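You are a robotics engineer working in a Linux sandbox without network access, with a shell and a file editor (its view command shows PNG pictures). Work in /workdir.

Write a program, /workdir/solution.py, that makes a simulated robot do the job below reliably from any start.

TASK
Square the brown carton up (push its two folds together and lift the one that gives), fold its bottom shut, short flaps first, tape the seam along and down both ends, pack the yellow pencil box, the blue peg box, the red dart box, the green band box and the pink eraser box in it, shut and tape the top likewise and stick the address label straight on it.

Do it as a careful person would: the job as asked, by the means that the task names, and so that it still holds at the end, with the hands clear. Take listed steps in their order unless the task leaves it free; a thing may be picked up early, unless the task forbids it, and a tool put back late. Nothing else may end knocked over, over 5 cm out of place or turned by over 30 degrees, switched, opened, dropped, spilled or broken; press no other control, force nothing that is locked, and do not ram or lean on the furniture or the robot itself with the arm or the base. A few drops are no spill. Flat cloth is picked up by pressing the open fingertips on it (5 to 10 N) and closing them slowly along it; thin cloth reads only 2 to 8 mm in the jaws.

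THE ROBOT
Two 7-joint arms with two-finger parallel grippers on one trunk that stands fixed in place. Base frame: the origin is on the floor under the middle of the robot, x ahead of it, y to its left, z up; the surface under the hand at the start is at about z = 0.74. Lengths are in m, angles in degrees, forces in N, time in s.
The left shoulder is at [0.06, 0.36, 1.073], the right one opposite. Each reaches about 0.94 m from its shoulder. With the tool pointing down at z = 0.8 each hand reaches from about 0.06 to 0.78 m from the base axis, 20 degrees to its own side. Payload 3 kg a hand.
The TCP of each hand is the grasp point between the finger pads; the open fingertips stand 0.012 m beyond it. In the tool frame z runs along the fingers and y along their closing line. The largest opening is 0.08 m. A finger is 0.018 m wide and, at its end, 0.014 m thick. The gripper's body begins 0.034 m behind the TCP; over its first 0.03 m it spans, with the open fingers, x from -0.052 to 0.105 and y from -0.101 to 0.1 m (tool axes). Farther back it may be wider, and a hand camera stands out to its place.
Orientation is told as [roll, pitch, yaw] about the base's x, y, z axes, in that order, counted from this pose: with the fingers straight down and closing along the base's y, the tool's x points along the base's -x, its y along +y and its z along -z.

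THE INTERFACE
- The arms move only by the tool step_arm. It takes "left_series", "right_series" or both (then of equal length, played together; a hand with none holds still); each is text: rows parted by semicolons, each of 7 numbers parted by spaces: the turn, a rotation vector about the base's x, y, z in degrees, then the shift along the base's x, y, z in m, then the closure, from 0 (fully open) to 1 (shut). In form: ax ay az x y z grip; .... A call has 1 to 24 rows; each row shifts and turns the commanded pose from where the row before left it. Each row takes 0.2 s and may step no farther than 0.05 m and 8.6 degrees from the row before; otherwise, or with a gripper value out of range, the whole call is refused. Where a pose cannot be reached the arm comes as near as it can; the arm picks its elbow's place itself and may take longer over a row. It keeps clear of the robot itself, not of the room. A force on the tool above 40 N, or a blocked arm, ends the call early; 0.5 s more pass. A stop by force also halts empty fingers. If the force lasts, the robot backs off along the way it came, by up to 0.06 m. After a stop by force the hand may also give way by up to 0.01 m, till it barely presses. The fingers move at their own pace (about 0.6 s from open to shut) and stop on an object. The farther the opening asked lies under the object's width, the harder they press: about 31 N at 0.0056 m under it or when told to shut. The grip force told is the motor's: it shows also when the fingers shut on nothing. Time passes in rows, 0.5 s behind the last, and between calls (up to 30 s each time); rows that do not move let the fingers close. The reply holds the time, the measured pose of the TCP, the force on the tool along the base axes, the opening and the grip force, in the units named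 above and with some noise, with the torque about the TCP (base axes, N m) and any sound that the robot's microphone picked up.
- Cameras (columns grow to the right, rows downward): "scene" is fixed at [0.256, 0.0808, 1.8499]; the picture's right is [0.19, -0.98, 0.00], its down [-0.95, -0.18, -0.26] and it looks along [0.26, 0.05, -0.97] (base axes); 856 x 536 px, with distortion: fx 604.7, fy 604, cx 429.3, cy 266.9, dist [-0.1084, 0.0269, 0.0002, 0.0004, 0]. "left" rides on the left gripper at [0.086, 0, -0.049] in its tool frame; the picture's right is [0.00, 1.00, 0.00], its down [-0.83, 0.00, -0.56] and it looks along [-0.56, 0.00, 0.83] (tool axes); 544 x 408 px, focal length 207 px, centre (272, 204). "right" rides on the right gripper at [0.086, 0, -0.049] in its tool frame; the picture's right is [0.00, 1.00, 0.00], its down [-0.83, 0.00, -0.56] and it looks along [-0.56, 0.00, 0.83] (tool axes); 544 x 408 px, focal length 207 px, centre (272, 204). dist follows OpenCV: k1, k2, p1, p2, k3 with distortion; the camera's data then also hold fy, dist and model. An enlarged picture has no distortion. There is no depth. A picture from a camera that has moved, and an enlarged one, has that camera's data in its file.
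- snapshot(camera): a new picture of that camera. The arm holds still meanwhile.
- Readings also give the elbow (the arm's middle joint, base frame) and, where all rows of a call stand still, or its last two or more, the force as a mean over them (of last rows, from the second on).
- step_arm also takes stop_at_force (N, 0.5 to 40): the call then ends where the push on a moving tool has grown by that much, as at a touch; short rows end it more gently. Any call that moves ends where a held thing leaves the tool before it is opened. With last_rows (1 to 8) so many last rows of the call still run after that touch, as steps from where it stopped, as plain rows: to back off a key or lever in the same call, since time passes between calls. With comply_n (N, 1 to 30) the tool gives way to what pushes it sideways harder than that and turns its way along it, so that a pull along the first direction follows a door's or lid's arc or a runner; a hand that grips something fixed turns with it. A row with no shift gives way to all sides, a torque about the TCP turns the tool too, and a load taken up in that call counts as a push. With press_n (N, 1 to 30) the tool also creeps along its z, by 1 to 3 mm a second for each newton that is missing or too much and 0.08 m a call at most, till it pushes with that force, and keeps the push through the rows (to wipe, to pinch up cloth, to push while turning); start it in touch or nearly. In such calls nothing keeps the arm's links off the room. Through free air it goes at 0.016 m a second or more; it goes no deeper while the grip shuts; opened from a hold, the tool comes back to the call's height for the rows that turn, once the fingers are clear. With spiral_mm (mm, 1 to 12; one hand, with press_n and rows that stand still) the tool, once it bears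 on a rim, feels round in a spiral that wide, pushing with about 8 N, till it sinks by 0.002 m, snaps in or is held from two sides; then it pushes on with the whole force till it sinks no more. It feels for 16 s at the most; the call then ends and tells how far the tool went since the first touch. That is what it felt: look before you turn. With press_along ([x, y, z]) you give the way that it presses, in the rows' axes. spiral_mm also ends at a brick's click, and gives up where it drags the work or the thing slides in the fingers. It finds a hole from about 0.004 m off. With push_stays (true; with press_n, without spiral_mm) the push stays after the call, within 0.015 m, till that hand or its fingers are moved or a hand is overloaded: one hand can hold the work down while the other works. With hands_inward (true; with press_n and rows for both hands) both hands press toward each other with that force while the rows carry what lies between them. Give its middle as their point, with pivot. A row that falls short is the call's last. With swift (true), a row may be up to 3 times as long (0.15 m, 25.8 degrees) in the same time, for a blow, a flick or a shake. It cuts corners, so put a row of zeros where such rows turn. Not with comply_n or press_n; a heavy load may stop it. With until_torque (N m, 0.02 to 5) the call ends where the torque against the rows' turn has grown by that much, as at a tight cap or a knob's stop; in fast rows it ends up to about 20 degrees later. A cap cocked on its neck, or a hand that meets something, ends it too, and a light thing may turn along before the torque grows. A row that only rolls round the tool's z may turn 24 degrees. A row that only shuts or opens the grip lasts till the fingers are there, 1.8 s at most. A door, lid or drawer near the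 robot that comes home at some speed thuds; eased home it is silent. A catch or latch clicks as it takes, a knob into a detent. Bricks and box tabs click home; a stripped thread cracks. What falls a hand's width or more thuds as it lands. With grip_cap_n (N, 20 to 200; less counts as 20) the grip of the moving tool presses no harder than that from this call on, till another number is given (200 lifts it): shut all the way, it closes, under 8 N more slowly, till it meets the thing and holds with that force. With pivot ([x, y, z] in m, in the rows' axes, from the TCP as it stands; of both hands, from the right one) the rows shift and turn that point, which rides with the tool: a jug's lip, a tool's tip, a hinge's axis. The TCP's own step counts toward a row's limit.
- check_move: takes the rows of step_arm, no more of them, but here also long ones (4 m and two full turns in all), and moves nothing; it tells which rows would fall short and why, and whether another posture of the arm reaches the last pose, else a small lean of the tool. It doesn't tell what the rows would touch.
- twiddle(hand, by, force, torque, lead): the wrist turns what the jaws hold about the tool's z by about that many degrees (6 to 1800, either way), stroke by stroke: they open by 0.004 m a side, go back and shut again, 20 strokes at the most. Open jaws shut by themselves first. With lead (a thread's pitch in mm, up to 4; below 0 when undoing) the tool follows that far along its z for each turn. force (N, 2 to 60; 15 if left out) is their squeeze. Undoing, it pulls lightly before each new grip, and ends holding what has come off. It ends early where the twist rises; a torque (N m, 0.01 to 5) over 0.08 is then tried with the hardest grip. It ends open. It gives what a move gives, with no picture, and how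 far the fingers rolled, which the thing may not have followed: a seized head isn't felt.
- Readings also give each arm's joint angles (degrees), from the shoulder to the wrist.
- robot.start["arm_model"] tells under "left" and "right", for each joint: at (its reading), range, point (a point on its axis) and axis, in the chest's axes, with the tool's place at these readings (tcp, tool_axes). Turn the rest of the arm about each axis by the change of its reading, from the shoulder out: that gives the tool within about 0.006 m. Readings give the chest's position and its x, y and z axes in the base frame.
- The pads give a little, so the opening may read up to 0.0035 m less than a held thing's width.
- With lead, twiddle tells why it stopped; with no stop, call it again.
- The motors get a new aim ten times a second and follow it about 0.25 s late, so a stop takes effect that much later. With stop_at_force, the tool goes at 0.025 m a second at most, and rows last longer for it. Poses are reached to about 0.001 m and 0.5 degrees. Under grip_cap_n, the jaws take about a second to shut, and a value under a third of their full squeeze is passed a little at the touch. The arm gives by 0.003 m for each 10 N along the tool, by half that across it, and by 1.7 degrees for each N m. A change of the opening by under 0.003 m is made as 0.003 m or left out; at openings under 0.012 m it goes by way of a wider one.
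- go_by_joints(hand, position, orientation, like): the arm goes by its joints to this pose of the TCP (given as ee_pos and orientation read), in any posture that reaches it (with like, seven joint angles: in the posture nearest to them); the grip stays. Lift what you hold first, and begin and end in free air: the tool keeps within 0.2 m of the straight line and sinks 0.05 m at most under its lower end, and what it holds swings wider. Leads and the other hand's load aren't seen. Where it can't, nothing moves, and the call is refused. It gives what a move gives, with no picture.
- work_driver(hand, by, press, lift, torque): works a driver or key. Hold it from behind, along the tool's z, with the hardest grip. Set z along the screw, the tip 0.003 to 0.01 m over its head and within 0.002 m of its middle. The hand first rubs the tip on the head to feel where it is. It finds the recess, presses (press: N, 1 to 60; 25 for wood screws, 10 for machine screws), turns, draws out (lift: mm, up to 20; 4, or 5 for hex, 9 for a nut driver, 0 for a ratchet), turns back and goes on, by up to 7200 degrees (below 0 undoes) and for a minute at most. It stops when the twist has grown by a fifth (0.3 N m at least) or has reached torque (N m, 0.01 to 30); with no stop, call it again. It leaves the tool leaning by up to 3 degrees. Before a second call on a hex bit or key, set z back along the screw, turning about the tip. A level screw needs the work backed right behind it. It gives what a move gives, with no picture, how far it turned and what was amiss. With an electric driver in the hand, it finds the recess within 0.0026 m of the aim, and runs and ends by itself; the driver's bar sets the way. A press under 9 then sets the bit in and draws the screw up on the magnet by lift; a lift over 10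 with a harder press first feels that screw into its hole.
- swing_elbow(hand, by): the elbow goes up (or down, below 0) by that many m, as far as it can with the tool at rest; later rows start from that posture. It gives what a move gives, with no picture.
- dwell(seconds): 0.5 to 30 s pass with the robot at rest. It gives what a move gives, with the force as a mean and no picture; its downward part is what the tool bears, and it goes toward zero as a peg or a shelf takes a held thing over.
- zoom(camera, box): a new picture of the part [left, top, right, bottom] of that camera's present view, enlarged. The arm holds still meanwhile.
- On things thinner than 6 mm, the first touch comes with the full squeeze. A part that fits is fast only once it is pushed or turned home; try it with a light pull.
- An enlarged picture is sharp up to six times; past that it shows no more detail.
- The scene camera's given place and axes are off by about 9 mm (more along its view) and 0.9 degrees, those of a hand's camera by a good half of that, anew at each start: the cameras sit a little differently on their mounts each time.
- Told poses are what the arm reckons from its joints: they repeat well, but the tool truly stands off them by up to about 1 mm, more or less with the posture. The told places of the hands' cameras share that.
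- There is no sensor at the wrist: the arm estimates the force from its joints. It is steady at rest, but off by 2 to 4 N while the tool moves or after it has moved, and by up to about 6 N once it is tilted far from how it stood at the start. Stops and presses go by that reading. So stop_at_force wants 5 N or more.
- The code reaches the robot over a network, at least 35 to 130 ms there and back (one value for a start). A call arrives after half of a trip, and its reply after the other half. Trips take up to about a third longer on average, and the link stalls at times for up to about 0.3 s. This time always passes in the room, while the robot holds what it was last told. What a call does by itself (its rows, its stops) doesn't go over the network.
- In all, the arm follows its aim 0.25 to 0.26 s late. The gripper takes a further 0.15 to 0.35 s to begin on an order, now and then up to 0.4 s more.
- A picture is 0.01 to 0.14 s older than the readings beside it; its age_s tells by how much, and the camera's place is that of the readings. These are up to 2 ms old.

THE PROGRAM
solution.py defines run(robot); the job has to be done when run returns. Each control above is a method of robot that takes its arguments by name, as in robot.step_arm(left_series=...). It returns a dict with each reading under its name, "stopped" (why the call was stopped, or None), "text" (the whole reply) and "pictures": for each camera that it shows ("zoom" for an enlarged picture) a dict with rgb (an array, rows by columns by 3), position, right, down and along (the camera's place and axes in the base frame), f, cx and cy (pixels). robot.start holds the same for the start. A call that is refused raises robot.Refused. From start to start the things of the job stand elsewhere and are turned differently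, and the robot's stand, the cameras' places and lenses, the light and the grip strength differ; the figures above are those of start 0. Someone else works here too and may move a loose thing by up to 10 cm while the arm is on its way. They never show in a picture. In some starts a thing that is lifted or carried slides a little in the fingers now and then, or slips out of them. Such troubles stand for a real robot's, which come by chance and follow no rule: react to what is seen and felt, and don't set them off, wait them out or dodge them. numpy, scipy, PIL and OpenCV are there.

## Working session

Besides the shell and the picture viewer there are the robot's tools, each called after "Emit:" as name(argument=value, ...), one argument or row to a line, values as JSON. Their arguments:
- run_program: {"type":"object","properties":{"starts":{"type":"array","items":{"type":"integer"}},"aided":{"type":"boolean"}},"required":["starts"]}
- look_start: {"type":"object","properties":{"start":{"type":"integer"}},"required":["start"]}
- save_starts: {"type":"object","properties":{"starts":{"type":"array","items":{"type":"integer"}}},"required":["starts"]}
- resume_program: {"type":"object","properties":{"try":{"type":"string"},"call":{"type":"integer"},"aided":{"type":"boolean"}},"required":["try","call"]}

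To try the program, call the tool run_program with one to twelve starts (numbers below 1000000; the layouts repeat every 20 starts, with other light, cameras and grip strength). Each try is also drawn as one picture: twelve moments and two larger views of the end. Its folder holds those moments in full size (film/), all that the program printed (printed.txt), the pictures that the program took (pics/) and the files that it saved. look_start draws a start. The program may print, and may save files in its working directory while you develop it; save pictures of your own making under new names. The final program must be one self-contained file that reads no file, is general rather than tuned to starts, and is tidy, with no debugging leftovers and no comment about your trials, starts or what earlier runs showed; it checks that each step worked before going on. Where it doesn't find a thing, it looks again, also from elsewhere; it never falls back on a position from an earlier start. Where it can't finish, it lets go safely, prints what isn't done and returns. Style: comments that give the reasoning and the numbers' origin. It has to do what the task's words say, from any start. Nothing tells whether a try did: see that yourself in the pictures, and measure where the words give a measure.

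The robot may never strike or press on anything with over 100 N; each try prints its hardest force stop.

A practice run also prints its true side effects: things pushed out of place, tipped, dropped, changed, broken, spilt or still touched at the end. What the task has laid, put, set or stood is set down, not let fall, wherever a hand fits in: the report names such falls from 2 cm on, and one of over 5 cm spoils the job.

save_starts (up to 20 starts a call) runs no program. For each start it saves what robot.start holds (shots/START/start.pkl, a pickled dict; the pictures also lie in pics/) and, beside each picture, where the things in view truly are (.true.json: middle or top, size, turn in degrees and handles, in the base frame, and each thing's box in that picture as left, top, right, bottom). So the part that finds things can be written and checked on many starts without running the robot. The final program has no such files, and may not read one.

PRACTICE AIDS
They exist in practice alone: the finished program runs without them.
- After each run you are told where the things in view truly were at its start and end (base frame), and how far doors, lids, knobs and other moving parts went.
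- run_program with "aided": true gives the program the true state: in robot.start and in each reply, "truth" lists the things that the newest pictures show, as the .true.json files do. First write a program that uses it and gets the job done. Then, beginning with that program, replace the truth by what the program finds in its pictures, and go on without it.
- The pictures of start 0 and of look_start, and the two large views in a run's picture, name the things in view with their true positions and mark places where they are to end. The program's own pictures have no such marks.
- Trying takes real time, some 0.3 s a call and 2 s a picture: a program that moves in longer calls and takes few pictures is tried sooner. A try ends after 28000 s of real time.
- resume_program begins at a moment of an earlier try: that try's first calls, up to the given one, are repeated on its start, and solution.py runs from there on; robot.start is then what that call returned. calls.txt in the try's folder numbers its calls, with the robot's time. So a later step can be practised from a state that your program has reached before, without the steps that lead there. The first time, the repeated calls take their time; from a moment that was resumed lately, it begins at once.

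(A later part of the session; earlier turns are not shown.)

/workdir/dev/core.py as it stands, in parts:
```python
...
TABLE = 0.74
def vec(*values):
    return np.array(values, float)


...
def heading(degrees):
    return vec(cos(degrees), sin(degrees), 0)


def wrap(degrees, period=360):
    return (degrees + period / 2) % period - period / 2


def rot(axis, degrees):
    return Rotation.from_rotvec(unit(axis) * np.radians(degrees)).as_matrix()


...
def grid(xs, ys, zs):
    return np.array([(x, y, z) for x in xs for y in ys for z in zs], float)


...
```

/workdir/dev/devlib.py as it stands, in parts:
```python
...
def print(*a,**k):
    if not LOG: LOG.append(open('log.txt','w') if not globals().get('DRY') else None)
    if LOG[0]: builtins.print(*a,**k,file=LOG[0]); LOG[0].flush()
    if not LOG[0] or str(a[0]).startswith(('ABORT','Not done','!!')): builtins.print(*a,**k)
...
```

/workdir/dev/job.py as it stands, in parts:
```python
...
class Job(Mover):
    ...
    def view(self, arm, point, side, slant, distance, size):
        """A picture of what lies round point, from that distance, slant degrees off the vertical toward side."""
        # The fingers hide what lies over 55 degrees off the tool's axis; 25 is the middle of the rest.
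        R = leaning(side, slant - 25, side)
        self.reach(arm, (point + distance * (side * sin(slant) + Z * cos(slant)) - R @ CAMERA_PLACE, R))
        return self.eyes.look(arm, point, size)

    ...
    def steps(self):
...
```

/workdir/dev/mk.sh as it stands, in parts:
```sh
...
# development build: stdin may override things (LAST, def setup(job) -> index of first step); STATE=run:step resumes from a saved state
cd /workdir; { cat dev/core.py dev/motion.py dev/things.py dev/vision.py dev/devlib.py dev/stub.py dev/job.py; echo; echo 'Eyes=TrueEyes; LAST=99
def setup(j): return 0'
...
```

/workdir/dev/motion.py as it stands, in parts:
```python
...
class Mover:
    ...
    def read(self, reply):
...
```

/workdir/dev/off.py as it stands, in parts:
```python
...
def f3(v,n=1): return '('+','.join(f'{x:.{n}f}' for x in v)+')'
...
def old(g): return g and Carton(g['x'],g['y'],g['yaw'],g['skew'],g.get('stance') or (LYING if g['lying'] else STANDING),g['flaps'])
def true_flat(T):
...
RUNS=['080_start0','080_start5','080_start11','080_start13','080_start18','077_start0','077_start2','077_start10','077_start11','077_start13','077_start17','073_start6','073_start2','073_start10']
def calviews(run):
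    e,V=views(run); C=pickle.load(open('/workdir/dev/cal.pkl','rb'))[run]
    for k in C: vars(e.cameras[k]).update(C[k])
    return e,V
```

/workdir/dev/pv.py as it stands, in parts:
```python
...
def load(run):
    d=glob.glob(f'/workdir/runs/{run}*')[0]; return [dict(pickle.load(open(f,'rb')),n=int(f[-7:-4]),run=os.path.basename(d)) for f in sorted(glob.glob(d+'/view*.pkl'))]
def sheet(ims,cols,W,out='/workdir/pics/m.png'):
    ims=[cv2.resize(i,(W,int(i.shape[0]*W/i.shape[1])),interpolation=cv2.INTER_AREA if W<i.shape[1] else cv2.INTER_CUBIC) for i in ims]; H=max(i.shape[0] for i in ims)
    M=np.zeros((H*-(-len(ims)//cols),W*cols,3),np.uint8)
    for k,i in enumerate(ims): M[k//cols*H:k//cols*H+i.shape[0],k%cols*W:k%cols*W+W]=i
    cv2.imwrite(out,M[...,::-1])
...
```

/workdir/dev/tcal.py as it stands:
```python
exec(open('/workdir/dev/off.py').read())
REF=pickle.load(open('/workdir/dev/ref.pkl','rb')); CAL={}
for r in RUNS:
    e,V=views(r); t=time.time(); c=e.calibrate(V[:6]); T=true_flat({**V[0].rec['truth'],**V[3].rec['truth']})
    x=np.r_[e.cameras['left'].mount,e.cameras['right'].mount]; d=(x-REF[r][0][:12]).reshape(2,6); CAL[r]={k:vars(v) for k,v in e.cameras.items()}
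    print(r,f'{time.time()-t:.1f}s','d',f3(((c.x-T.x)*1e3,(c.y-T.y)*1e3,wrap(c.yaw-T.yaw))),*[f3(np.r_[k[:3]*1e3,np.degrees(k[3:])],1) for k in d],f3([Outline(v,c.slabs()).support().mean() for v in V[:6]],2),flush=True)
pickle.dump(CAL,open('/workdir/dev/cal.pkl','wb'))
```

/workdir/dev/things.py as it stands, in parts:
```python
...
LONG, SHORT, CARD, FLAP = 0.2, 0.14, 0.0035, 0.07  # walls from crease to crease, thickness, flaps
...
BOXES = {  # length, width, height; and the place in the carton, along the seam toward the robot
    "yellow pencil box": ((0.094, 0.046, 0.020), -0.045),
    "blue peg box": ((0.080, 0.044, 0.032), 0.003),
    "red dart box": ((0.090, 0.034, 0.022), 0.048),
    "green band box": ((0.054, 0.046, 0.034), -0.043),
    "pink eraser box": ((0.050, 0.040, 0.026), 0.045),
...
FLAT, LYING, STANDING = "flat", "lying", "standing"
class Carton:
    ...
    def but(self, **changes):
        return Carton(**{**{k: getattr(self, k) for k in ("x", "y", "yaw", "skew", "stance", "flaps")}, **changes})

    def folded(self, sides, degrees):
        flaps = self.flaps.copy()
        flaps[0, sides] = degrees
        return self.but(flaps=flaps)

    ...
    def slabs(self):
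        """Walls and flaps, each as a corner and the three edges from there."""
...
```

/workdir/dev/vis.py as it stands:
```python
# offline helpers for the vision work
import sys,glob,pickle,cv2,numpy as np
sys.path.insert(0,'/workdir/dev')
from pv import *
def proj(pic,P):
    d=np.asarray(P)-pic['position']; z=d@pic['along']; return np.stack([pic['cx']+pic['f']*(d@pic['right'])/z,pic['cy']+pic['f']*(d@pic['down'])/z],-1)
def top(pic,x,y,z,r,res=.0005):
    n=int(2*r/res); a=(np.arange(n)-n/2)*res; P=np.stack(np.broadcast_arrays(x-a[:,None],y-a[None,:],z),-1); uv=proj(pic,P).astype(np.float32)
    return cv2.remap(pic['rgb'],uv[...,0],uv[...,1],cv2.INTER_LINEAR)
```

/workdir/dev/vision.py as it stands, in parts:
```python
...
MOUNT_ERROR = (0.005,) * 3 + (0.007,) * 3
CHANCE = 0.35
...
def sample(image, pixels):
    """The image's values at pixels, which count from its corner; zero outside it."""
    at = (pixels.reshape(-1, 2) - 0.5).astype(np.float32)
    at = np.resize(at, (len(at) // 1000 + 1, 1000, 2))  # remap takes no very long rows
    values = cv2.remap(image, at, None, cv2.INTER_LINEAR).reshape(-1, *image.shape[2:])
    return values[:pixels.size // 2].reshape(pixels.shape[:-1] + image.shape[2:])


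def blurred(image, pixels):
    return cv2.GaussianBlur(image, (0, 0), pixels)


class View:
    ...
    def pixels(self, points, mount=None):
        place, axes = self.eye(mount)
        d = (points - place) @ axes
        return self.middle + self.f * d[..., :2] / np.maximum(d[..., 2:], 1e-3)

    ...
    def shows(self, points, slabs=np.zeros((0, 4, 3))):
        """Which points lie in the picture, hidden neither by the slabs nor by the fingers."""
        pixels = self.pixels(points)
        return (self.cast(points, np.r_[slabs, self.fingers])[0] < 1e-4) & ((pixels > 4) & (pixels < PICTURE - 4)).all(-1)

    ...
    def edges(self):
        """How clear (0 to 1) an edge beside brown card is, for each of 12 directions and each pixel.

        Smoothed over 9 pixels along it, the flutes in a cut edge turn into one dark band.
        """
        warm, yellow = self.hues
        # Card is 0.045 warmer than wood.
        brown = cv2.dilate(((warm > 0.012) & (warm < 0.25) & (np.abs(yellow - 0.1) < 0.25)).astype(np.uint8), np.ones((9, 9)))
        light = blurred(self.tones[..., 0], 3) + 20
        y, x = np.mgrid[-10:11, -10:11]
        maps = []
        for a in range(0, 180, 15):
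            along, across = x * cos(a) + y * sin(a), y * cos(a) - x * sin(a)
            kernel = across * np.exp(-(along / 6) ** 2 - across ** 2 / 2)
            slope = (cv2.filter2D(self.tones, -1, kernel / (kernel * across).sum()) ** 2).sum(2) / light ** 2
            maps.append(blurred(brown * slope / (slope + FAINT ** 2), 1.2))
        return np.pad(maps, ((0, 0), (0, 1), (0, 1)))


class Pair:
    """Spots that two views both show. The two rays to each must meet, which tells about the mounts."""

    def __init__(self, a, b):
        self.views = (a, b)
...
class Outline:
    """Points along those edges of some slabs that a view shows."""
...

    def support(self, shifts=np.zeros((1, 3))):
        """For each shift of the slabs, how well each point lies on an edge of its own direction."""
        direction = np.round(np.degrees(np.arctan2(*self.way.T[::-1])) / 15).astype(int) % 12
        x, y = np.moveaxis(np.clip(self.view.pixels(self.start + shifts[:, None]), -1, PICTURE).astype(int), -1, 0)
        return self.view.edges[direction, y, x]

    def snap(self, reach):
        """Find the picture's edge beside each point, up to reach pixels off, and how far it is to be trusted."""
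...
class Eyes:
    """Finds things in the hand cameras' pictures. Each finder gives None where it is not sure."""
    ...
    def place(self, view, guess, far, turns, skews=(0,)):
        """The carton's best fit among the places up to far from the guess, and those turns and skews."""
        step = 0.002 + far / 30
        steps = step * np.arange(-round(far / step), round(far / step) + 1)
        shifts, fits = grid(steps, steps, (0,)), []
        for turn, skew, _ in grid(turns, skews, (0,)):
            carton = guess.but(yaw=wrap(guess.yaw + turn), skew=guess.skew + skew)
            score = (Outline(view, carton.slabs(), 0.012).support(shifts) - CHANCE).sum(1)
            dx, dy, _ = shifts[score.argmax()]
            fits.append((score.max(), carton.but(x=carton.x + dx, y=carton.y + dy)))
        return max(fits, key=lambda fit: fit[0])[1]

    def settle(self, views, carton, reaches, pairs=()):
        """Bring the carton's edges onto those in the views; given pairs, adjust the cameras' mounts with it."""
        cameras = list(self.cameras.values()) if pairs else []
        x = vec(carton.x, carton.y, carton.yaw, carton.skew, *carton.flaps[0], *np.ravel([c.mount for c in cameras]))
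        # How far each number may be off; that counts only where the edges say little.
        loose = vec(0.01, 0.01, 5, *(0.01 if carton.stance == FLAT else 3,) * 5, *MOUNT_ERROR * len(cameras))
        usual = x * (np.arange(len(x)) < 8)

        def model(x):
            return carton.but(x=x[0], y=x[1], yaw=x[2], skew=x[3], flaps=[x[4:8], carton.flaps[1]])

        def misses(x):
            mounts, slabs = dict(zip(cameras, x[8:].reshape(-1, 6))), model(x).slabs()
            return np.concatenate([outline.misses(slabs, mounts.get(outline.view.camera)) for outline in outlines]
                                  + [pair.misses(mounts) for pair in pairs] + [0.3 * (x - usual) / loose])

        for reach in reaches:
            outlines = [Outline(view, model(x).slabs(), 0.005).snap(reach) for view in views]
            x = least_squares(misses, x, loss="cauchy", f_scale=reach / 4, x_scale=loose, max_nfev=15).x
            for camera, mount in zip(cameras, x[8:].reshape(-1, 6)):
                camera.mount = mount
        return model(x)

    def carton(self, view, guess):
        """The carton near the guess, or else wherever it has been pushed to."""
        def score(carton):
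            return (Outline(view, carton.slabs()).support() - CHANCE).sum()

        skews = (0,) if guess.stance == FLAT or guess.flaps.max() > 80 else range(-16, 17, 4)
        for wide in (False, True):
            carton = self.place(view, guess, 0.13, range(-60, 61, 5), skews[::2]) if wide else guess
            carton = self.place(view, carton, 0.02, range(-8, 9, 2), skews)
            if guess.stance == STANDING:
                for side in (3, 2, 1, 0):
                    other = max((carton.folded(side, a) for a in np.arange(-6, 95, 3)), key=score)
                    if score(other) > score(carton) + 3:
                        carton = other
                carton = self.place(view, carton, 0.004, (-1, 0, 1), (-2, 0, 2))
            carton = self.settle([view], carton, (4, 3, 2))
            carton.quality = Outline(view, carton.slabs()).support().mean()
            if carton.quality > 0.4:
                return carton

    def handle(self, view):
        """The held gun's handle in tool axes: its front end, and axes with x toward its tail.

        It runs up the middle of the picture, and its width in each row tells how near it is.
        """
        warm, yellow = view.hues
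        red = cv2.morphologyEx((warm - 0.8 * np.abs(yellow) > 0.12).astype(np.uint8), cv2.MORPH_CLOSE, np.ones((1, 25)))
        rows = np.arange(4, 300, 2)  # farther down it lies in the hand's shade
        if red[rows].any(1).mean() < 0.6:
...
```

```bash
cd /workdir; cat > dev/tcarton.py <<'E'
exec(open('/workdir/dev/off.py').read())
from multiprocessing import Pool
from collections import defaultdict
cv2.setNumThreads(1)
def one(r):
    e,V=calviews(r); out=[]
    for v in V:
        k=v.rec.get('kind')
        if k=='flat': T=true_flat(v.rec['truth']); g=T and T.but(x=T.x+.005,y=T.y-.004,yaw=T.yaw+3); key='flat'
        elif k=='carton' and v.rec['answer']:
            T=old(v.rec['answer']); g=old(v.rec['guess']); key=f"{v.rec['arm'][0]} {g.stance[:5]} {'b' if g.flaps[1].min()<80 else 't'} {(g.flaps[0]>30).sum()}{'s' if g.flaps[0].min()>80 else ''}"
        else: continue
        if T is None: continue
        t=time.time(); c=e.carton(v,g); t=time.time()-t
        out.append((key,r,v.rec['n'],None if c is None else vec((c.x-T.x)*1e3,(c.y-T.y)*1e3,wrap(c.yaw-T.yaw),c.skew-T.skew,*(c.flaps[0]-T.flaps[0]),c.quality,t)))
    return out
if __name__=='__main__':
    R=sum(Pool(2).map(one,[r for r in RUNS if len(sys.argv)<2 or any(a in r for a in sys.argv[1:])]),[]); G=defaultdict(list)
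    for k,r,n,d in R:
        if d is None or np.abs(d[:2]).max()>4 or np.abs(d[2:4]).max()>3 or np.abs(d[4:8]).max()>12: print('  BAD',k,r,n,d is not None and f3(d,1))
        else: G[k].append(d)
    for k in sorted(G): D=np.array(G[k]); print(f'{k:14s}',len(D),'mean',f3(D.mean(0)[:8]),'sd',f3(D.std(0)[:8]),'max',f3(np.abs(D).max(0)[:2]),f'q {D[:,8].min():.2f} {D[:,8].mean():.2f} t {D[:,9].mean():.1f}')
E
time python3 dev/tcarton.py
```

```text
  BAD l stand b 1 080_start0 13 (-2.4,-0.9,0.3,0.2,0.3,0.0,0.3,95.1,0.8,3.9)
  BAD l stand b 4 080_start0 16 (-4.2,-1.4,0.2,1.2,-67.0,-64.7,1.1,-1.8,0.7,2.5)
  BAD r stand b 4s 080_start0 17 (2.0,-1.0,0.2,0.3,-37.5,-89.8,-0.9,-33.6,0.6,2.5)
  BAD l stand b 4s 080_start0 22 (-1.3,-1.3,0.2,0.1,-30.6,-59.5,0.4,3.6,0.5,2.3)
  BAD r stand t 4s 080_start0 46 (1.7,-2.2,0.3,0.2,-26.6,1.8,0.2,-1.1,0.6,1.7)
  BAD l stand t 4s 080_start0 51 (-0.7,0.7,-1.0,-0.9,20.1,20.5,-0.8,0.1,0.5,1.7)
  BAD l stand b 1 080_start5 11 (0.3,-0.3,-0.1,-0.1,1.3,-0.0,0.8,96.3,0.8,3.1)
  BAD l stand b 4 080_start5 14 (-0.8,-0.2,-0.2,0.2,-68.0,-5.2,1.4,-1.9,0.7,2.0)
  BAD r stand b 4s 080_start5 15 (2.0,-2.8,-1.1,-0.5,-27.3,-0.1,1.3,-0.3,0.6,1.7)
  BAD l stand b 4s 080_start5 21 (2.0,1.9,1.2,1.3,-26.4,18.0,0.4,2.5,0.5,1.6)
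  BAD r stand t 4s 080_start5 45 (2.3,-0.3,-0.6,1.6,-28.0,8.8,3.5,1.8,0.5,1.7)
  BAD l stand t 4s 080_start5 50 (-0.1,3.0,-0.3,-0.1,13.3,-7.4,-4.2,-6.9,0.6,1.8)
  BAD l stand t 4s 080_start5 53 (2.5,2.8,-0.2,0.0,-31.5,27.5,2.9,0.3,0.5,2.3)
  BAD l stand t 4s 080_start5 56 (0.1,2.9,-0.1,-0.2,19.6,-15.8,-3.8,-0.1,0.5,2.4)
  BAD r stand b 4s 080_start11 17 (-0.2,-2.8,-2.1,-0.2,-27.4,-90.4,-0.1,-3.1,0.6,2.1)
  BAD l stand b 4s 080_start11 23 (1.6,1.1,-0.3,-0.3,20.6,13.4,-1.8,-0.6,0.6,2.6)
  BAD l lying b 0 080_start13 10 (1.1,-5.8,-0.4,4.1,0.9,-0.4,0.2,-0.6,0.7,1.9)
  BAD l stand b 1 080_start13 12 (-0.3,-0.2,0.1,-0.2,0.6,0.0,0.6,89.1,0.8,3.9)
  BAD l stand b 4 080_start13 15 (-0.1,0.5,0.3,-0.0,-68.7,-1.8,1.4,-2.1,0.7,1.7)
  BAD r stand b 4s 080_start13 16 (1.9,-0.6,-1.1,0.4,-2.9,0.2,1.4,-33.6,0.5,1.8)
  BAD l stand b 4s 080_start13 27 (1.2,3.1,1.1,1.0,-21.4,7.2,-1.0,-0.6,0.5,1.8)
  BAD l stand t 0 080_start13 40 (1.0,2.0,0.1,0.5,-0.2,21.0,-0.4,-0.8,0.7,2.2)
  BAD r stand t 4s 080_start13 52 (3.2,-2.8,-1.2,-2.1,-36.6,-7.2,-0.6,-1.9,0.5,1.7)
  BAD l lying b 0 080_start18 10 (2.1,-3.6,-0.3,2.9,27.9,0.6,2.3,-0.6,0.8,1.4)
  BAD l stand b 4 080_start18 15 (-1.3,-0.1,0.0,0.7,-67.9,-6.6,1.5,-2.4,0.7,2.3)
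  BAD r stand b 4s 080_start18 16 (0.6,-0.3,-1.4,0.4,-27.0,5.0,-0.3,-2.1,0.6,2.1)
  BAD l stand b 4 077_start0 16 (-2.5,-1.5,0.2,0.1,-68.9,-3.0,1.3,-2.1,0.7,2.2)
  BAD r stand b 4s 077_start0 17 (2.2,0.3,0.4,0.5,-36.1,1.9,-0.2,-1.8,0.6,2.6)
  BAD l stand b 4 077_start2 15 (0.5,-1.6,-0.0,0.9,-68.2,-62.3,1.4,-2.8,0.7,2.4)
  BAD r stand b 4s 077_start2 16 (-0.6,-2.0,-1.1,-0.2,-33.0,-13.3,0.9,-1.7,0.5,2.7)
  BAD r stand b 4s 077_start10 15 (2.1,-2.0,-0.9,-0.5,-23.7,-1.1,-0.5,-1.8,0.6,2.6)
  BAD r stand t 4s 077_start10 39 (-0.8,0.0,-0.4,-0.6,-26.1,1.8,1.8,-33.6,0.6,2.3)
  BAD l lying b 0 077_start11 10 (0.9,-9.7,-0.1,4.9,-9.9,-2.1,-0.0,-2.4,0.8,2.0)
  BAD r stand b 4s 077_start11 16 (1.2,-1.0,-0.9,2.6,-30.3,-89.6,0.2,-2.8,0.5,2.5)
  BAD l lying b 0 077_start13 10 (2.1,-2.6,-0.1,3.8,-0.0,1.7,0.5,-1.1,0.7,1.7)
  BAD l stand b 0 077_start13 11 (0.4,0.3,0.1,-0.2,15.3,-0.3,0.5,-2.6,0.7,3.3)
  BAD l stand b 4 077_start13 15 (-0.0,0.6,0.4,0.0,-68.8,-3.4,1.3,-2.1,0.7,2.3)
  BAD r stand b 4s 077_start13 16 (2.2,-0.3,-0.6,1.0,-2.5,1.8,1.3,-33.1,0.5,2.4)
  BAD l lying b 0 077_start17 9 (-3.9,8.7,-0.1,-4.4,1.5,-0.7,-0.6,-0.0,0.5,1.4)
  BAD r stand b 4s 077_start17 15 (0.2,-2.6,-0.9,0.5,-27.0,-4.6,0.9,-1.1,0.6,2.5)
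  BAD l stand b 4s 077_start17 20 (1.1,1.6,0.0,0.0,25.7,12.5,-1.8,-1.1,0.5,1.8)
  BAD l stand t 0 077_start17 28 (-0.4,-2.8,-0.1,0.0,0.9,19.8,1.5,-0.8,0.7,2.4)
  BAD r stand t 4s 077_start17 39 (0.5,-2.2,-1.5,0.3,-2.7,4.7,0.6,-33.8,0.5,2.4)
  BAD l stand b 1 073_start6 11 (-0.9,1.3,-0.0,-0.1,0.9,0.0,-0.4,88.3,0.8,3.9)
  BAD l stand b 4 073_start6 14 (-0.4,0.2,0.2,-0.7,-69.0,-0.4,1.3,-1.6,0.7,2.3)
  BAD r stand b 4s 073_start6 15 (3.1,-2.0,-0.8,0.4,-24.6,-89.8,-0.1,-1.3,0.5,2.3)
  BAD l stand b 4s 073_start6 19 (1.2,1.1,0.3,0.1,21.6,11.7,-1.0,-0.4,0.5,2.3)
  BAD r stand t 4s 073_start6 38 (3.2,-2.3,-2.0,0.1,-30.2,-86.5,0.3,-1.6,0.5,2.1)
  BAD l lying b 0 073_start2 9 (0.7,4.4,1.4,-2.9,-0.0,0.3,0.6,0.8,0.6,2.0)
  BAD r stand b 4s 073_start2 15 (-0.2,-2.7,-1.9,-0.4,-23.3,-17.3,0.6,-2.3,0.5,2.4)
  BAD l stand b 4s 073_start2 17 (-10.8,2.3,0.0,0.0,5.8,-65.4,-24.5,-12.3,0.4,1.9)
  BAD l stand t 4 073_start2 35 (0.0,-1.6,-0.1,1.7,-66.2,-3.9,1.5,-2.4,0.7,2.3)
  BAD r stand t 4s 073_start2 36 (0.4,-2.6,-1.5,0.2,-26.1,2.6,0.1,-1.1,0.5,2.3)
  BAD r stand b 4s 073_start10 15 (-0.7,-0.4,-1.0,-0.7,-30.4,2.6,0.6,-2.4,0.6,2.3)
  BAD l stand b 4s 073_start10 17 (2.6,3.2,-0.3,-0.2,-36.0,16.7,-0.6,-2.1,0.5,2.4)
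flat           39 mean (-0.7,-0.4,-0.0,-0.0,0.0,0.0,0.0,0.0) sd (0.9,1.2,0.2,0.1,0.0,0.0,0.0,0.0) max (2.6,3.0) q 0.70 0.74 t 0.8
l lying b 0    8 mean (-0.2,0.1,-0.2,0.3,-4.0,-0.4,0.6,0.9) sd (1.2,1.4,0.8,0.8,6.2,1.0,0.7,1.4) max (2.1,2.3) q 0.63 0.76 t 1.9
l lying t 0    9 mean (-1.3,-0.3,-0.5,0.1,-4.3,-0.8,0.3,0.8) sd (1.3,1.1,0.5,0.2,2.5,0.7,1.1,1.4) max (3.2,2.6) q 0.77 0.81 t 0.8
l stand b 0    13 mean (0.1,-1.2,0.1,-0.0,0.2,0.1,0.6,-0.8) sd (0.8,1.0,0.1,0.2,0.8,0.6,0.2,0.7) max (1.7,2.8) q 0.75 0.78 t 3.8
l stand b 1    10 mean (-0.6,-1.3,0.1,0.0,1.1,0.0,0.6,-0.8) sd (0.7,1.4,0.1,0.3,0.7,0.2,0.5,1.8) max (2.2,3.3) q 0.76 0.79 t 3.7
l stand b 2    14 mean (0.1,-1.0,0.0,0.1,0.6,0.6,0.6,-0.6) sd (1.2,1.0,0.2,0.2,0.4,0.6,0.3,0.2) max (2.0,2.7) q 0.77 0.79 t 3.7
l stand b 3    14 mean (0.4,-1.0,0.0,0.3,-2.8,0.2,1.3,-0.6) sd (1.1,1.0,0.1,0.2,1.8,1.3,0.2,0.2) max (1.9,2.7) q 0.73 0.76 t 2.4
l stand b 4    6 mean (0.9,-1.8,-0.1,0.3,-3.4,0.1,1.5,-2.5) sd (0.7,0.8,0.1,0.3,0.9,1.0,0.1,0.3) max (1.9,2.6) q 0.75 0.77 t 2.4
l stand b 4s   1 mean (1.0,1.7,1.3,2.0,-9.0,-5.6,-2.6,-1.5) sd (0.0,0.0,0.0,0.0,0.0,0.0,0.0,0.0) max (1.0,1.7) q 0.51 0.51 t 2.6
l stand t 0    43 mean (-0.1,-0.4,-0.0,0.1,0.7,0.3,0.6,-0.5) sd (0.9,1.2,0.1,0.2,0.4,0.3,0.9,0.4) max (2.3,2.8) q 0.65 0.72 t 2.3
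l stand t 1    7 mean (-0.7,-0.4,0.1,0.1,1.1,-0.0,0.9,-0.6) sd (0.9,1.3,0.1,0.2,0.3,0.2,0.7,0.2) max (2.5,2.5) q 0.72 0.77 t 2.1
l stand t 2    7 mean (0.4,-0.6,-0.1,-0.2,0.4,1.2,1.0,-0.6) sd (1.1,1.3,0.2,0.2,0.6,0.7,0.6,0.2) max (2.0,2.6) q 0.70 0.74 t 2.1
l stand t 3    7 mean (0.1,-0.5,-0.0,-0.1,-1.0,-0.9,1.4,-0.4) sd (0.9,0.7,0.2,0.2,2.5,2.7,0.3,0.5) max (1.8,1.3) q 0.69 0.72 t 2.1
l stand t 4    6 mean (0.3,-0.3,0.1,-0.2,-2.5,1.3,1.4,-1.5) sd (1.4,0.9,0.1,0.3,2.5,3.4,0.4,1.1) max (2.6,1.5) q 0.74 0.76 t 1.9
l stand t 4s   2 mean (-0.3,0.0,0.9,2.0,-5.4,5.5,-0.0,0.6) sd (0.0,0.0,0.0,0.0,0.8,0.4,0.3,0.1) max (0.3,0.0) q 0.51 0.56 t 2.3
real	4m29.975s
user	8m37.993s
sys	0m3.725s
```

```bash
cd /workdir
cat >> dev/off.py <<'E'
def refviews(run):
    e,V=calviews(run); x=pickle.load(open('/workdir/dev/ref.pkl','rb'))[run][0]; e.cameras['left'].mount,e.cameras['right'].mount=x[:6],x[6:12]; return e,V
def snapped(v,slabs,k=3,crop=True):
    o=Outline(v,slabs,.008).snap(3); g=200/np.percentile(v.rgb,90)
    im=cv2.resize(np.clip(v.rgb*g,0,255).astype(np.uint8),None,fx=k,fy=k,interpolation=cv2.INTER_CUBIC)
    for p,q,t in zip(o.pixels,o.found,o.trust):
        cv2.circle(im,tuple((p*k-.5).round().astype(int).tolist()),2,(255,0,0),-1)
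        if t>.5: cv2.circle(im,tuple((q*k-.5).round().astype(int).tolist()),1,(0,0,255),-1)
    lo,hi=np.maximum(0,o.pixels.min(0)*k-30).astype(int),(o.pixels.max(0)*k+30).astype(int); return im[lo[1]:hi[1],lo[0]:hi[0]] if crop else im
E
python3 - <<'E'
exec(open('/workdir/dev/off.py').read())
e,V=refviews('080_start5')
ims=[snapped(V[n-1],old(V[n-1].rec['answer']).slabs()) for n in (45,50)]
sheet(ims,2,900)
E
```

```text
(no output)
```

View /workdir/pics/m.png

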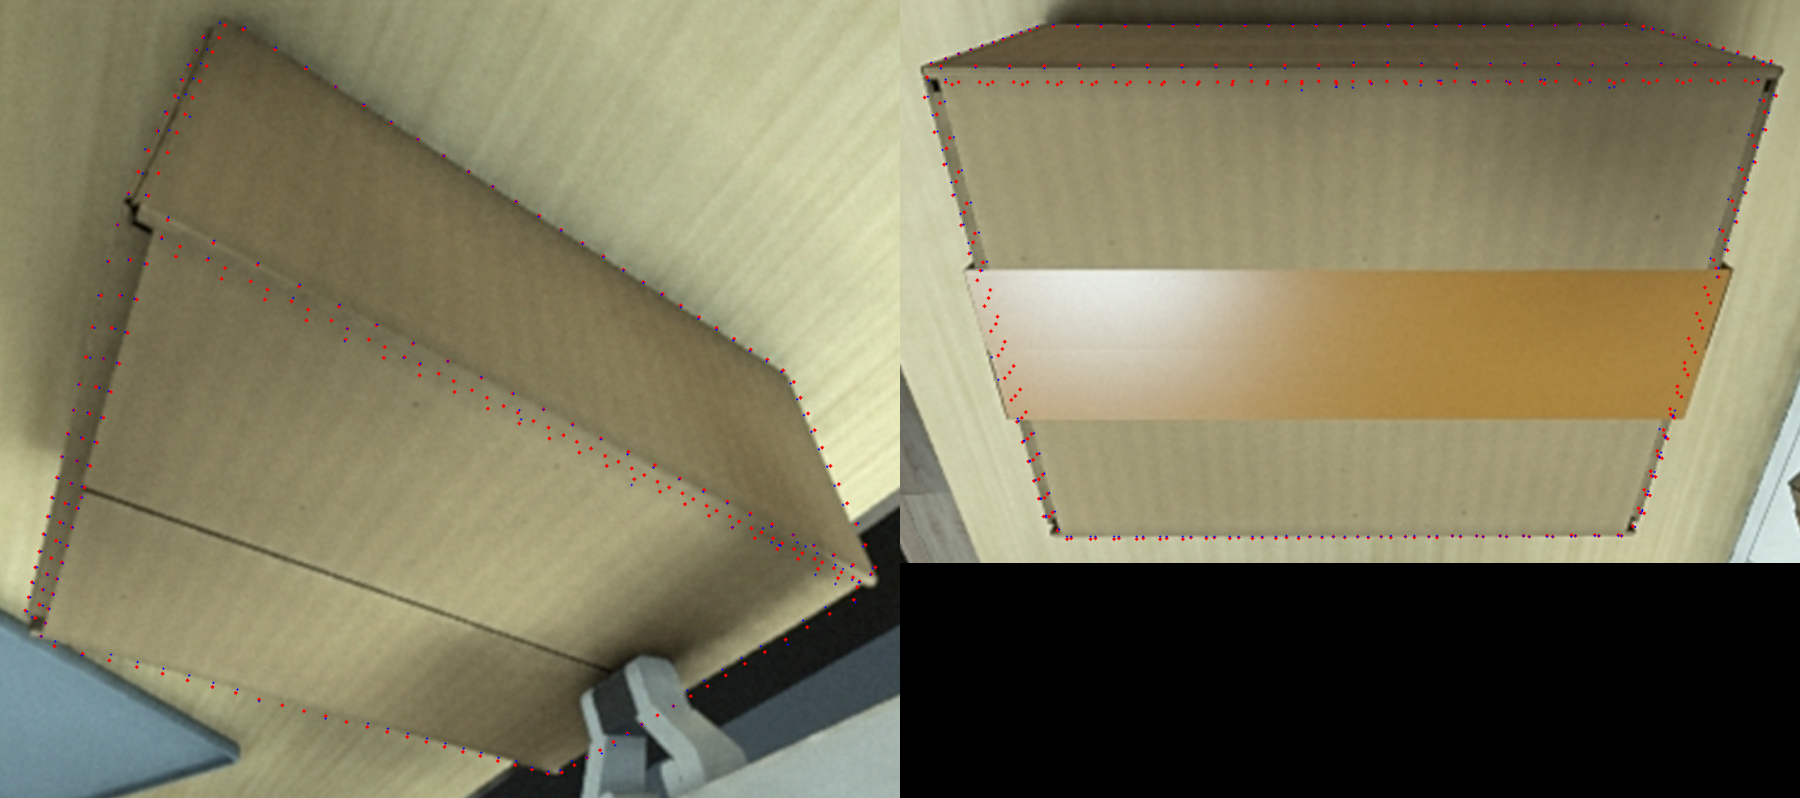

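```bash
cd /workdir; python3 - <<'E'
t=open('dev/vision.py').read()
t=t.replace('''        return np.pad(maps, ((0, 0), (0, 1), (0, 1)))
''','''        return np.pad(maps, ((0, 0), (0, 1), (0, 1)))

    @cached_property
    def wide_edges(self):
        """The same, widened for a search in long steps."""
        return np.array([blurred(cv2.dilate(m, np.ones((5, 5))), 2.5) for m in self.edges])
''')
t=t.replace('''    def support(self, shifts=np.zeros((1, 3))):''','''    def support(self, shifts=np.zeros((1, 3)), wide=False):''')
t=t.replace("return self.view.edges[direction, y, x]","return (self.view.wide_edges if wide else self.view.edges)[direction, y, x]")
t=t.replace('''        step = 0.002 + far / 30
''','''        step = np.sqrt(far) / 55
''').replace("support(shifts) - CHANCE","support(shifts, far > 0.05) - CHANCE")
t=t.replace('''        loose = vec(0.01, 0.01, 5, *(0.01 if carton.stance == FLAT else 3,) * 5, *MOUNT_ERROR * len(cameras))
''','''        bends = np.where(carton.flaps[0] > 80, 0.01, 1) * (carton.stance != FLAT) + 0.001
        loose = vec(0.01, 0.01, 5, 5 * bends.min(), *bends, *MOUNT_ERROR * len(cameras))
''')
a=t.index('        skews = (0,) if guess'); b=t.index('    def handle(')
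t=t[:a]+'''        square = guess.stance == FLAT or guess.flaps.max() > 80
        for wide in (False, True):
            carton = self.place(view, guess, 0.13, range(-60, 61, 4), (0,) if square else (-8, 0, 8)) if wide else guess
            carton = self.place(view, carton, 0.02, range(-8, 9, 2), (0,) if square else range(-15, 16, 3))
            for side in np.flatnonzero((guess.flaps[0] > 20) & (guess.flaps[0] < 80)):
                carton = max((carton.folded(side, a) for a in np.arange(-4, 80, 2)), key=score)
            carton = self.place(view, carton, 0.004, np.arange(-1.5, 2, 0.5), (0,) if square else np.arange(-2, 3))
            carton = self.settle([view], carton, (2.5, 2))
            carton.quality = Outline(view, carton.slabs()).support().mean()
            if carton.quality > 0.45:
                return carton

'''+t[b:]
open('dev/vision.py','w').write(t)
t=open('dev/tcarton.py').read()
t=t.replace("g=old(v.rec['guess']);","g=old(v.rec['guess']); g=g.but(skew=0) if g.flaps.max()>80 else g;").replace("d is not None and f3(d,1))","d is not None and f3(d,0))").replace("'mean',f3(D.mean(0)[:8]),'sd',f3(D.std(0)[:8])","'mean',f3(D.mean(0)[:4]),'sd',f3(D.std(0)[:4]),'flaps',f3(np.abs(D).max(0)[4:8],0)")
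open('dev/tcarton.py','w').write(t)
E
time python3 dev/tcarton.py
```

```text
  BAD l lying b 0 080_start13 10 (-0,-5,-2,4,-0,1,0,-2,1,2)
  BAD l lying b 0 080_start18 10 (2,-4,-0,3,1,0,1,-2,1,2)
  BAD l lying b 0 077_start11 10 (2,-8,-1,4,-0,2,0,-3,1,2)
flat           39 mean (-0.7,-0.4,-0.0,-0.0) sd (0.9,1.2,0.2,0.0) flaps (0,0,0,0) max (2.6,3.0) q 0.70 0.74 t 0.8
l lying b 0    11 mean (-0.1,-0.2,0.1,0.5) sd (1.5,2.0,0.7,1.4) flaps (6,2,1,3) max (2.7,3.6) q 0.58 0.78 t 2.2
l lying t 0    9 mean (-0.7,0.1,-0.2,0.2) sd (1.3,1.2,0.6,0.2) flaps (7,2,2,2) max (2.7,2.1) q 0.76 0.82 t 0.8
l stand b 0    14 mean (0.2,-1.1,0.0,-0.0) sd (0.8,1.1,0.1,0.2) flaps (1,1,1,1) max (1.7,2.8) q 0.76 0.78 t 2.7
l stand b 1    14 mean (-0.5,-0.4,0.1,0.2) sd (0.9,1.1,0.2,0.3) flaps (1,3,1,2) max (2.3,3.1) q 0.75 0.79 t 2.8
l stand b 2    14 mean (0.0,-1.0,0.0,0.1) sd (1.2,1.0,0.2,0.2) flaps (4,3,1,1) max (2.0,2.6) q 0.74 0.79 t 3.0
l stand b 3    14 mean (0.7,-0.8,0.0,-0.2) sd (1.0,1.1,0.1,0.2) flaps (4,1,2,1) max (1.9,2.8) q 0.72 0.75 t 1.2
l stand b 4    14 mean (-0.6,-0.9,0.1,0.1) sd (0.9,1.1,0.2,0.4) flaps (2,3,2,3) max (2.6,2.5) q 0.75 0.77 t 1.5
l stand b 4s   9 mean (1.1,1.5,-0.3,-0.1) sd (1.0,1.5,1.0,0.5) flaps (0,0,1,1) max (3.1,3.6) q 0.59 0.61 t 1.1
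l stand t 0    45 mean (-0.1,-0.4,-0.0,0.1) sd (0.9,1.3,0.1,0.2) flaps (1,2,2,1) max (2.2,2.8) q 0.64 0.72 t 0.9
l stand t 1    7 mean (-0.7,-0.6,0.1,0.2) sd (0.9,1.1,0.1,0.2) flaps (1,3,2,1) max (2.5,2.5) q 0.73 0.76 t 1.3
l stand t 2    7 mean (0.4,-0.6,-0.1,-0.1) sd (1.1,1.3,0.2,0.2) flaps (3,2,2,1) max (2.0,2.6) q 0.69 0.74 t 1.6
l stand t 3    7 mean (-0.1,-0.3,-0.0,0.0) sd (1.0,0.8,0.2,0.2) flaps (1,2,2,1) max (2.0,1.3) q 0.68 0.72 t 1.2
l stand t 4    7 mean (0.2,-0.4,0.0,0.5) sd (1.1,1.0,0.2,0.4) flaps (1,0,2,3) max (2.2,2.5) q 0.76 0.77 t 1.6
l stand t 4s   6 mean (0.9,1.7,-0.0,0.3) sd (0.8,1.4,0.3,0.2) flaps (0,0,0,0) max (1.6,2.9) q 0.61 0.63 t 0.8
r stand b 4s   14 mean (-0.8,-0.5,-0.7,-0.4) sd (0.6,1.4,0.6,0.3) flaps (0,0,0,0) max (1.4,2.5) q 0.61 0.64 t 0.8
r stand t 4s   7 mean (0.2,-1.0,-0.7,-0.1) sd (0.7,1.3,0.5,0.3) flaps (0,0,0,0) max (1.3,2.4) q 0.54 0.58 t 0.8
real	2m55.344s
user	5m31.151s
sys	0m3.977s
```

```bash
cd /workdir; python3 - <<'E'
exec(open('/workdir/dev/off.py').read())
e,V=calviews('080_start5')
sel=[v for v in V if v.rec['n'] in (22,23,25,26,27,28,31,37,39,51,52,54,55,57)]
e2,V2=calviews('080_start13'); sel+=[v for v in V2 if 'green' in v.rec.get('kind','')][1:2]+[v for v in V2 if v.rec.get('kind')=='carton' and 'pink' in v.rec['step']]
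sheet([tag(v.rgb.astype(np.uint8),f"{v.rec['n']} {v.rec.get('kind','')}") for v in sel],4,440)
E
```

```text
(no output)
```

View /workdir/pics/m.png

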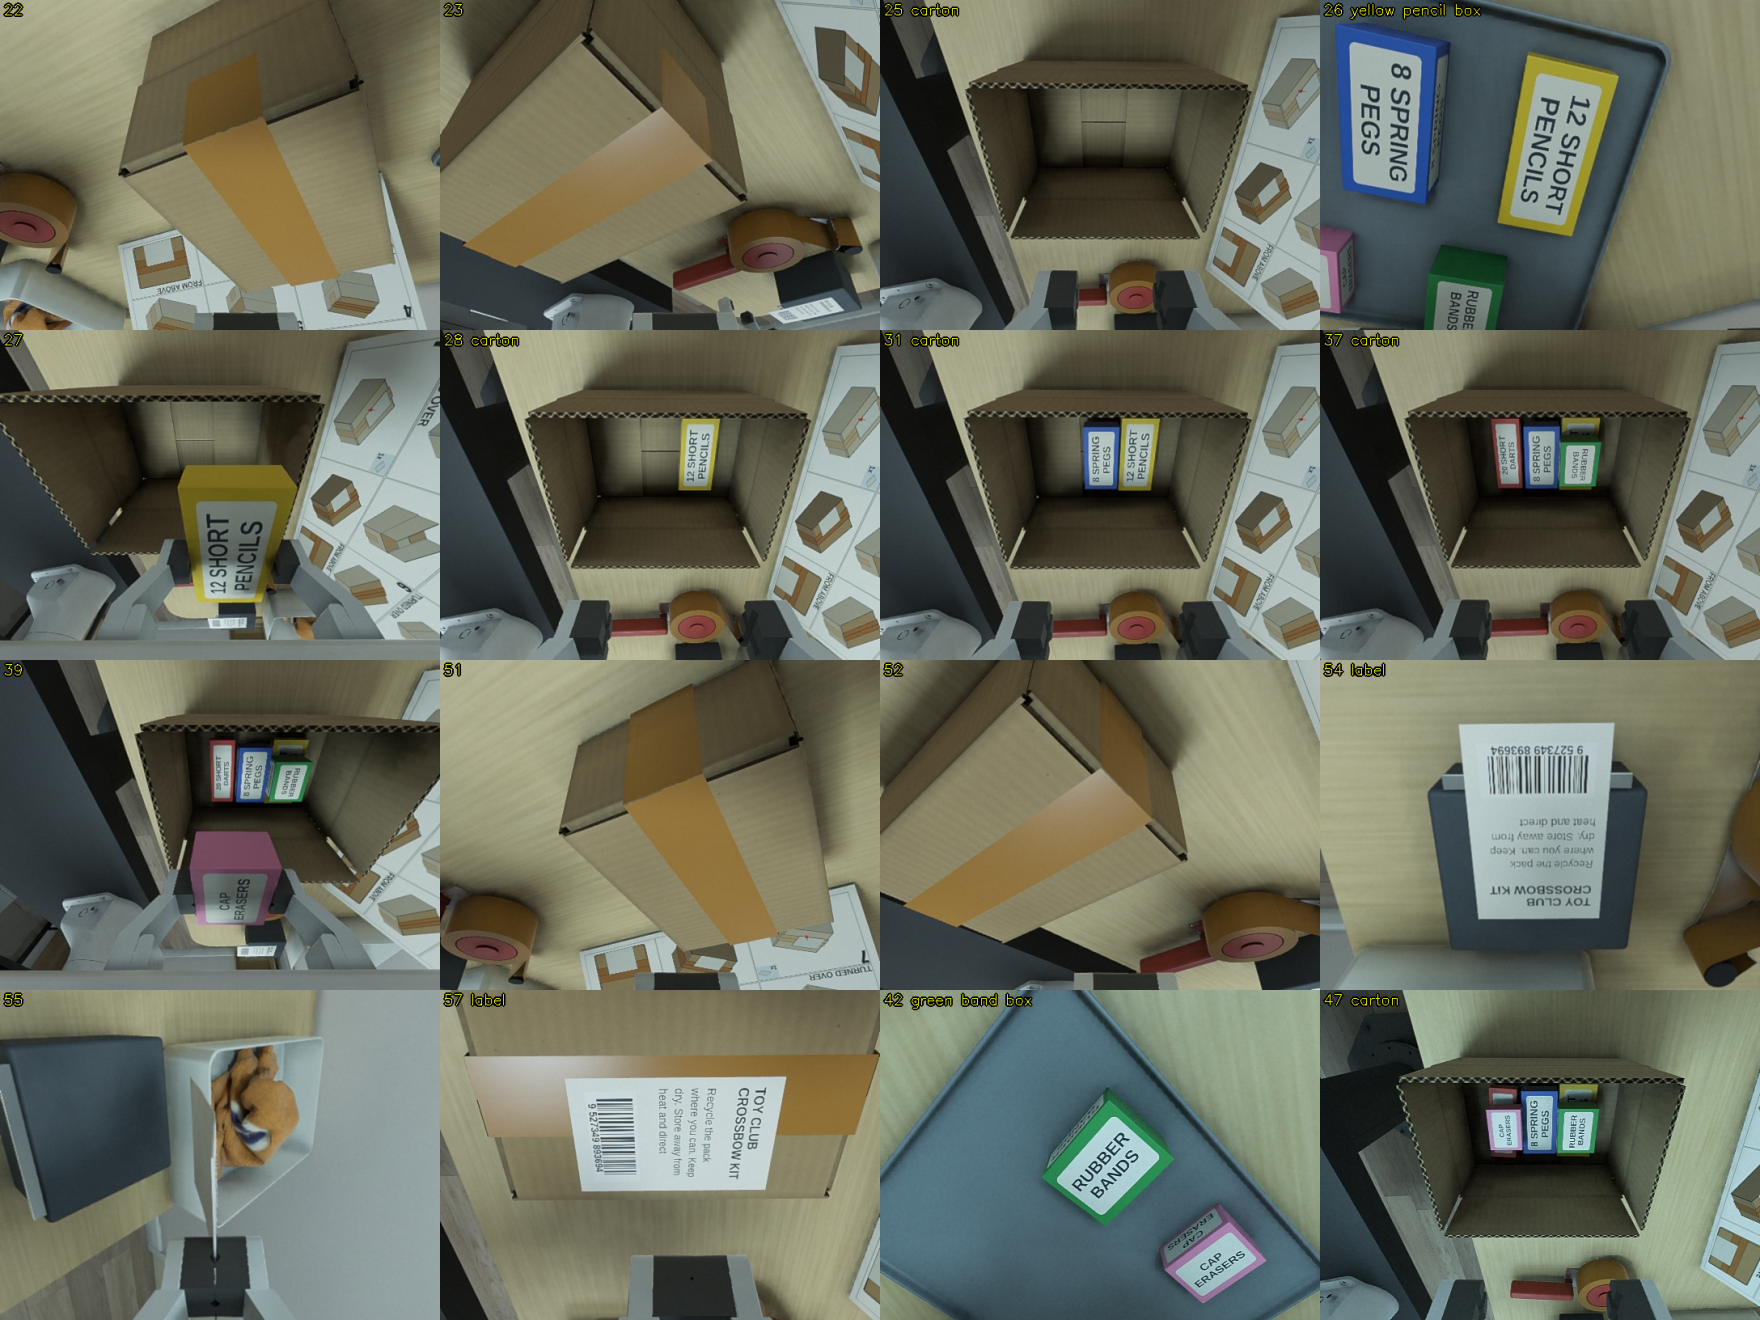

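```bash
cd /workdir; python3 - <<'E'
exec(open('/workdir/dev/off.py').read())
from collections import defaultdict
G=defaultdict(list)
def add(k,v,P):
    P=np.atleast_2d(P); P=P[v.shows(P)]
    if len(P): px=v.pixels(P); G[k].append(np.r_[np.median(sample(np.dstack(v.hues),px),0),np.median(sample(v.rgb.mean(2),px))])
for r in RUNS:
    e,V=calviews(r)
    for v in V:
        T=v.rec['truth']; k=v.rec.get('kind',''); sv=v.rec['n'] in(1,4)
        for name in BOXES:
            if name in T and (k==name or sv):
                t=T[name]; c=np.array(t['centre']); R=rot(Z,t['yaw']); s=np.array(t['size'])
                add(name[:5]+('_sv' if sv else ''),v,c+(grid((-1,1),np.linspace(-.7,.7,9),(1,))*(s/2-vec(.004,0,0)))@R.T)
        if 'grey stock tray' in T and (sv or k in BOXES):
            t=T['grey stock tray']; add('tray',v,vec(*t['centre'][:2],.744)+(grid((-.45,.45),np.linspace(-.45,.45,19),(0,))*t['size'])@rot(Z,t['yaw']).T)
        if 'red tape gun' in T and (sv or k=='gun'):
            t=T['red tape gun']; c=np.array(t['centre']); R=rot(Z,t['yaw'])
            add('handle',v,c+grid(np.linspace(-.13,-.05,9),(-.018,),(.016,))@R.T); add('hub',v,c+vec(.034,.007,.027)@R.T+grid((-.018,.018),(-.012,.012),(0,)))
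            add('roll',v,c+vec(.034,.007,.025)@R.T+np.array([heading(a)*.046 for a in range(0,360,30)]))
        if 'address label' in T and (sv or k=='label'):
            t=T['address label']; add('label',v,np.array(t['centre'])+grid((-.034,.034),np.linspace(-.05,.05,9),(0,))@rot(Z,t['yaw']).T)
            if t['centre'][2]<.82 and t['centre'][1]<-.3: add('feeder',v,np.array(t['centre'])+grid((-.05,.05),np.linspace(0,.06,9),(0,))@rot(Z,t['yaw']).T)
        if k=='carton' and v.rec['answer'] and v.rec['arm']=='left' and np.min(v.rec['answer']['flaps'][0])>80:
            c=old(v.rec['answer']); add('tape',v,c.top+grid(np.linspace(-.09,.09,19),(-.015,),(0,))@c.axes.T); add('card',v,c.top+grid(np.linspace(-.09,.09,19),(-.05,),(0,))@c.axes.T)
        if v.rec['n']==4: add('wall',v,grid(np.linspace(.45,.65,9),(.8,),(TABLE,)))
for k,d in sorted(G.items()): d=np.array(d); print(f'{k:9s}',len(d),'warm',f3(np.percentile(d[:,0],(0,50,100)),2),'yellow',f3(np.percentile(d[:,1],(0,50,100)),2),'light',f3(np.percentile(d[:,2],(0,50,100)),0))
E
```

```text
blue      8 warm (-0.70,-0.67,-0.65) yellow (-0.92,-0.89,-0.86) light (83,95,113)
blue _sv  26 warm (-0.38,-0.22,-0.07) yellow (-0.64,-0.45,-0.25) light (78,110,197)
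card      15 warm (0.03,0.04,0.05) yellow (0.02,0.04,0.05) light (94,111,134)
feeder    20 warm (-0.24,-0.22,-0.19) yellow (-0.34,-0.32,-0.28) light (56,77,97)
green     8 warm (-1.03,-0.72,-0.37) yellow (-0.03,0.16,0.31) light (87,92,127)
green_sv  24 warm (-0.42,-0.26,-0.12) yellow (-0.15,-0.09,0.13) light (81,129,149)
handle    38 warm (0.44,0.67,0.78) yellow (-0.23,-0.20,-0.09) light (64,85,108)
hub       38 warm (0.69,0.73,0.83) yellow (-0.19,-0.17,-0.16) light (49,66,99)
label     21 warm (-0.09,-0.08,-0.05) yellow (-0.25,-0.24,-0.22) light (183,209,246)
pink      7 warm (0.05,0.14,0.32) yellow (-0.45,-0.35,-0.30) light (159,168,177)
pink _sv  27 warm (0.01,0.04,0.15) yellow (-0.33,-0.29,-0.23) light (107,144,179)
red d     8 warm (0.90,0.94,1.01) yellow (-0.16,-0.15,-0.14) light (67,88,97)
red d_sv  28 warm (0.07,0.27,0.52) yellow (-0.23,-0.20,-0.12) light (74,95,194)
roll      38 warm (0.22,0.23,0.24) yellow (0.26,0.31,0.44) light (61,80,116)
tape      15 warm (0.10,0.17,0.23) yellow (0.04,0.20,0.42) light (104,114,138)
tray      55 warm (-0.23,-0.21,-0.09) yellow (-0.31,-0.30,-0.21) light (48,89,117)
yello     8 warm (0.04,0.04,0.04) yellow (0.91,0.98,1.03) light (114,125,134)
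yello_sv  23 warm (-0.05,-0.01,0.02) yellow (0.05,0.18,0.49) light (102,134,153)
```

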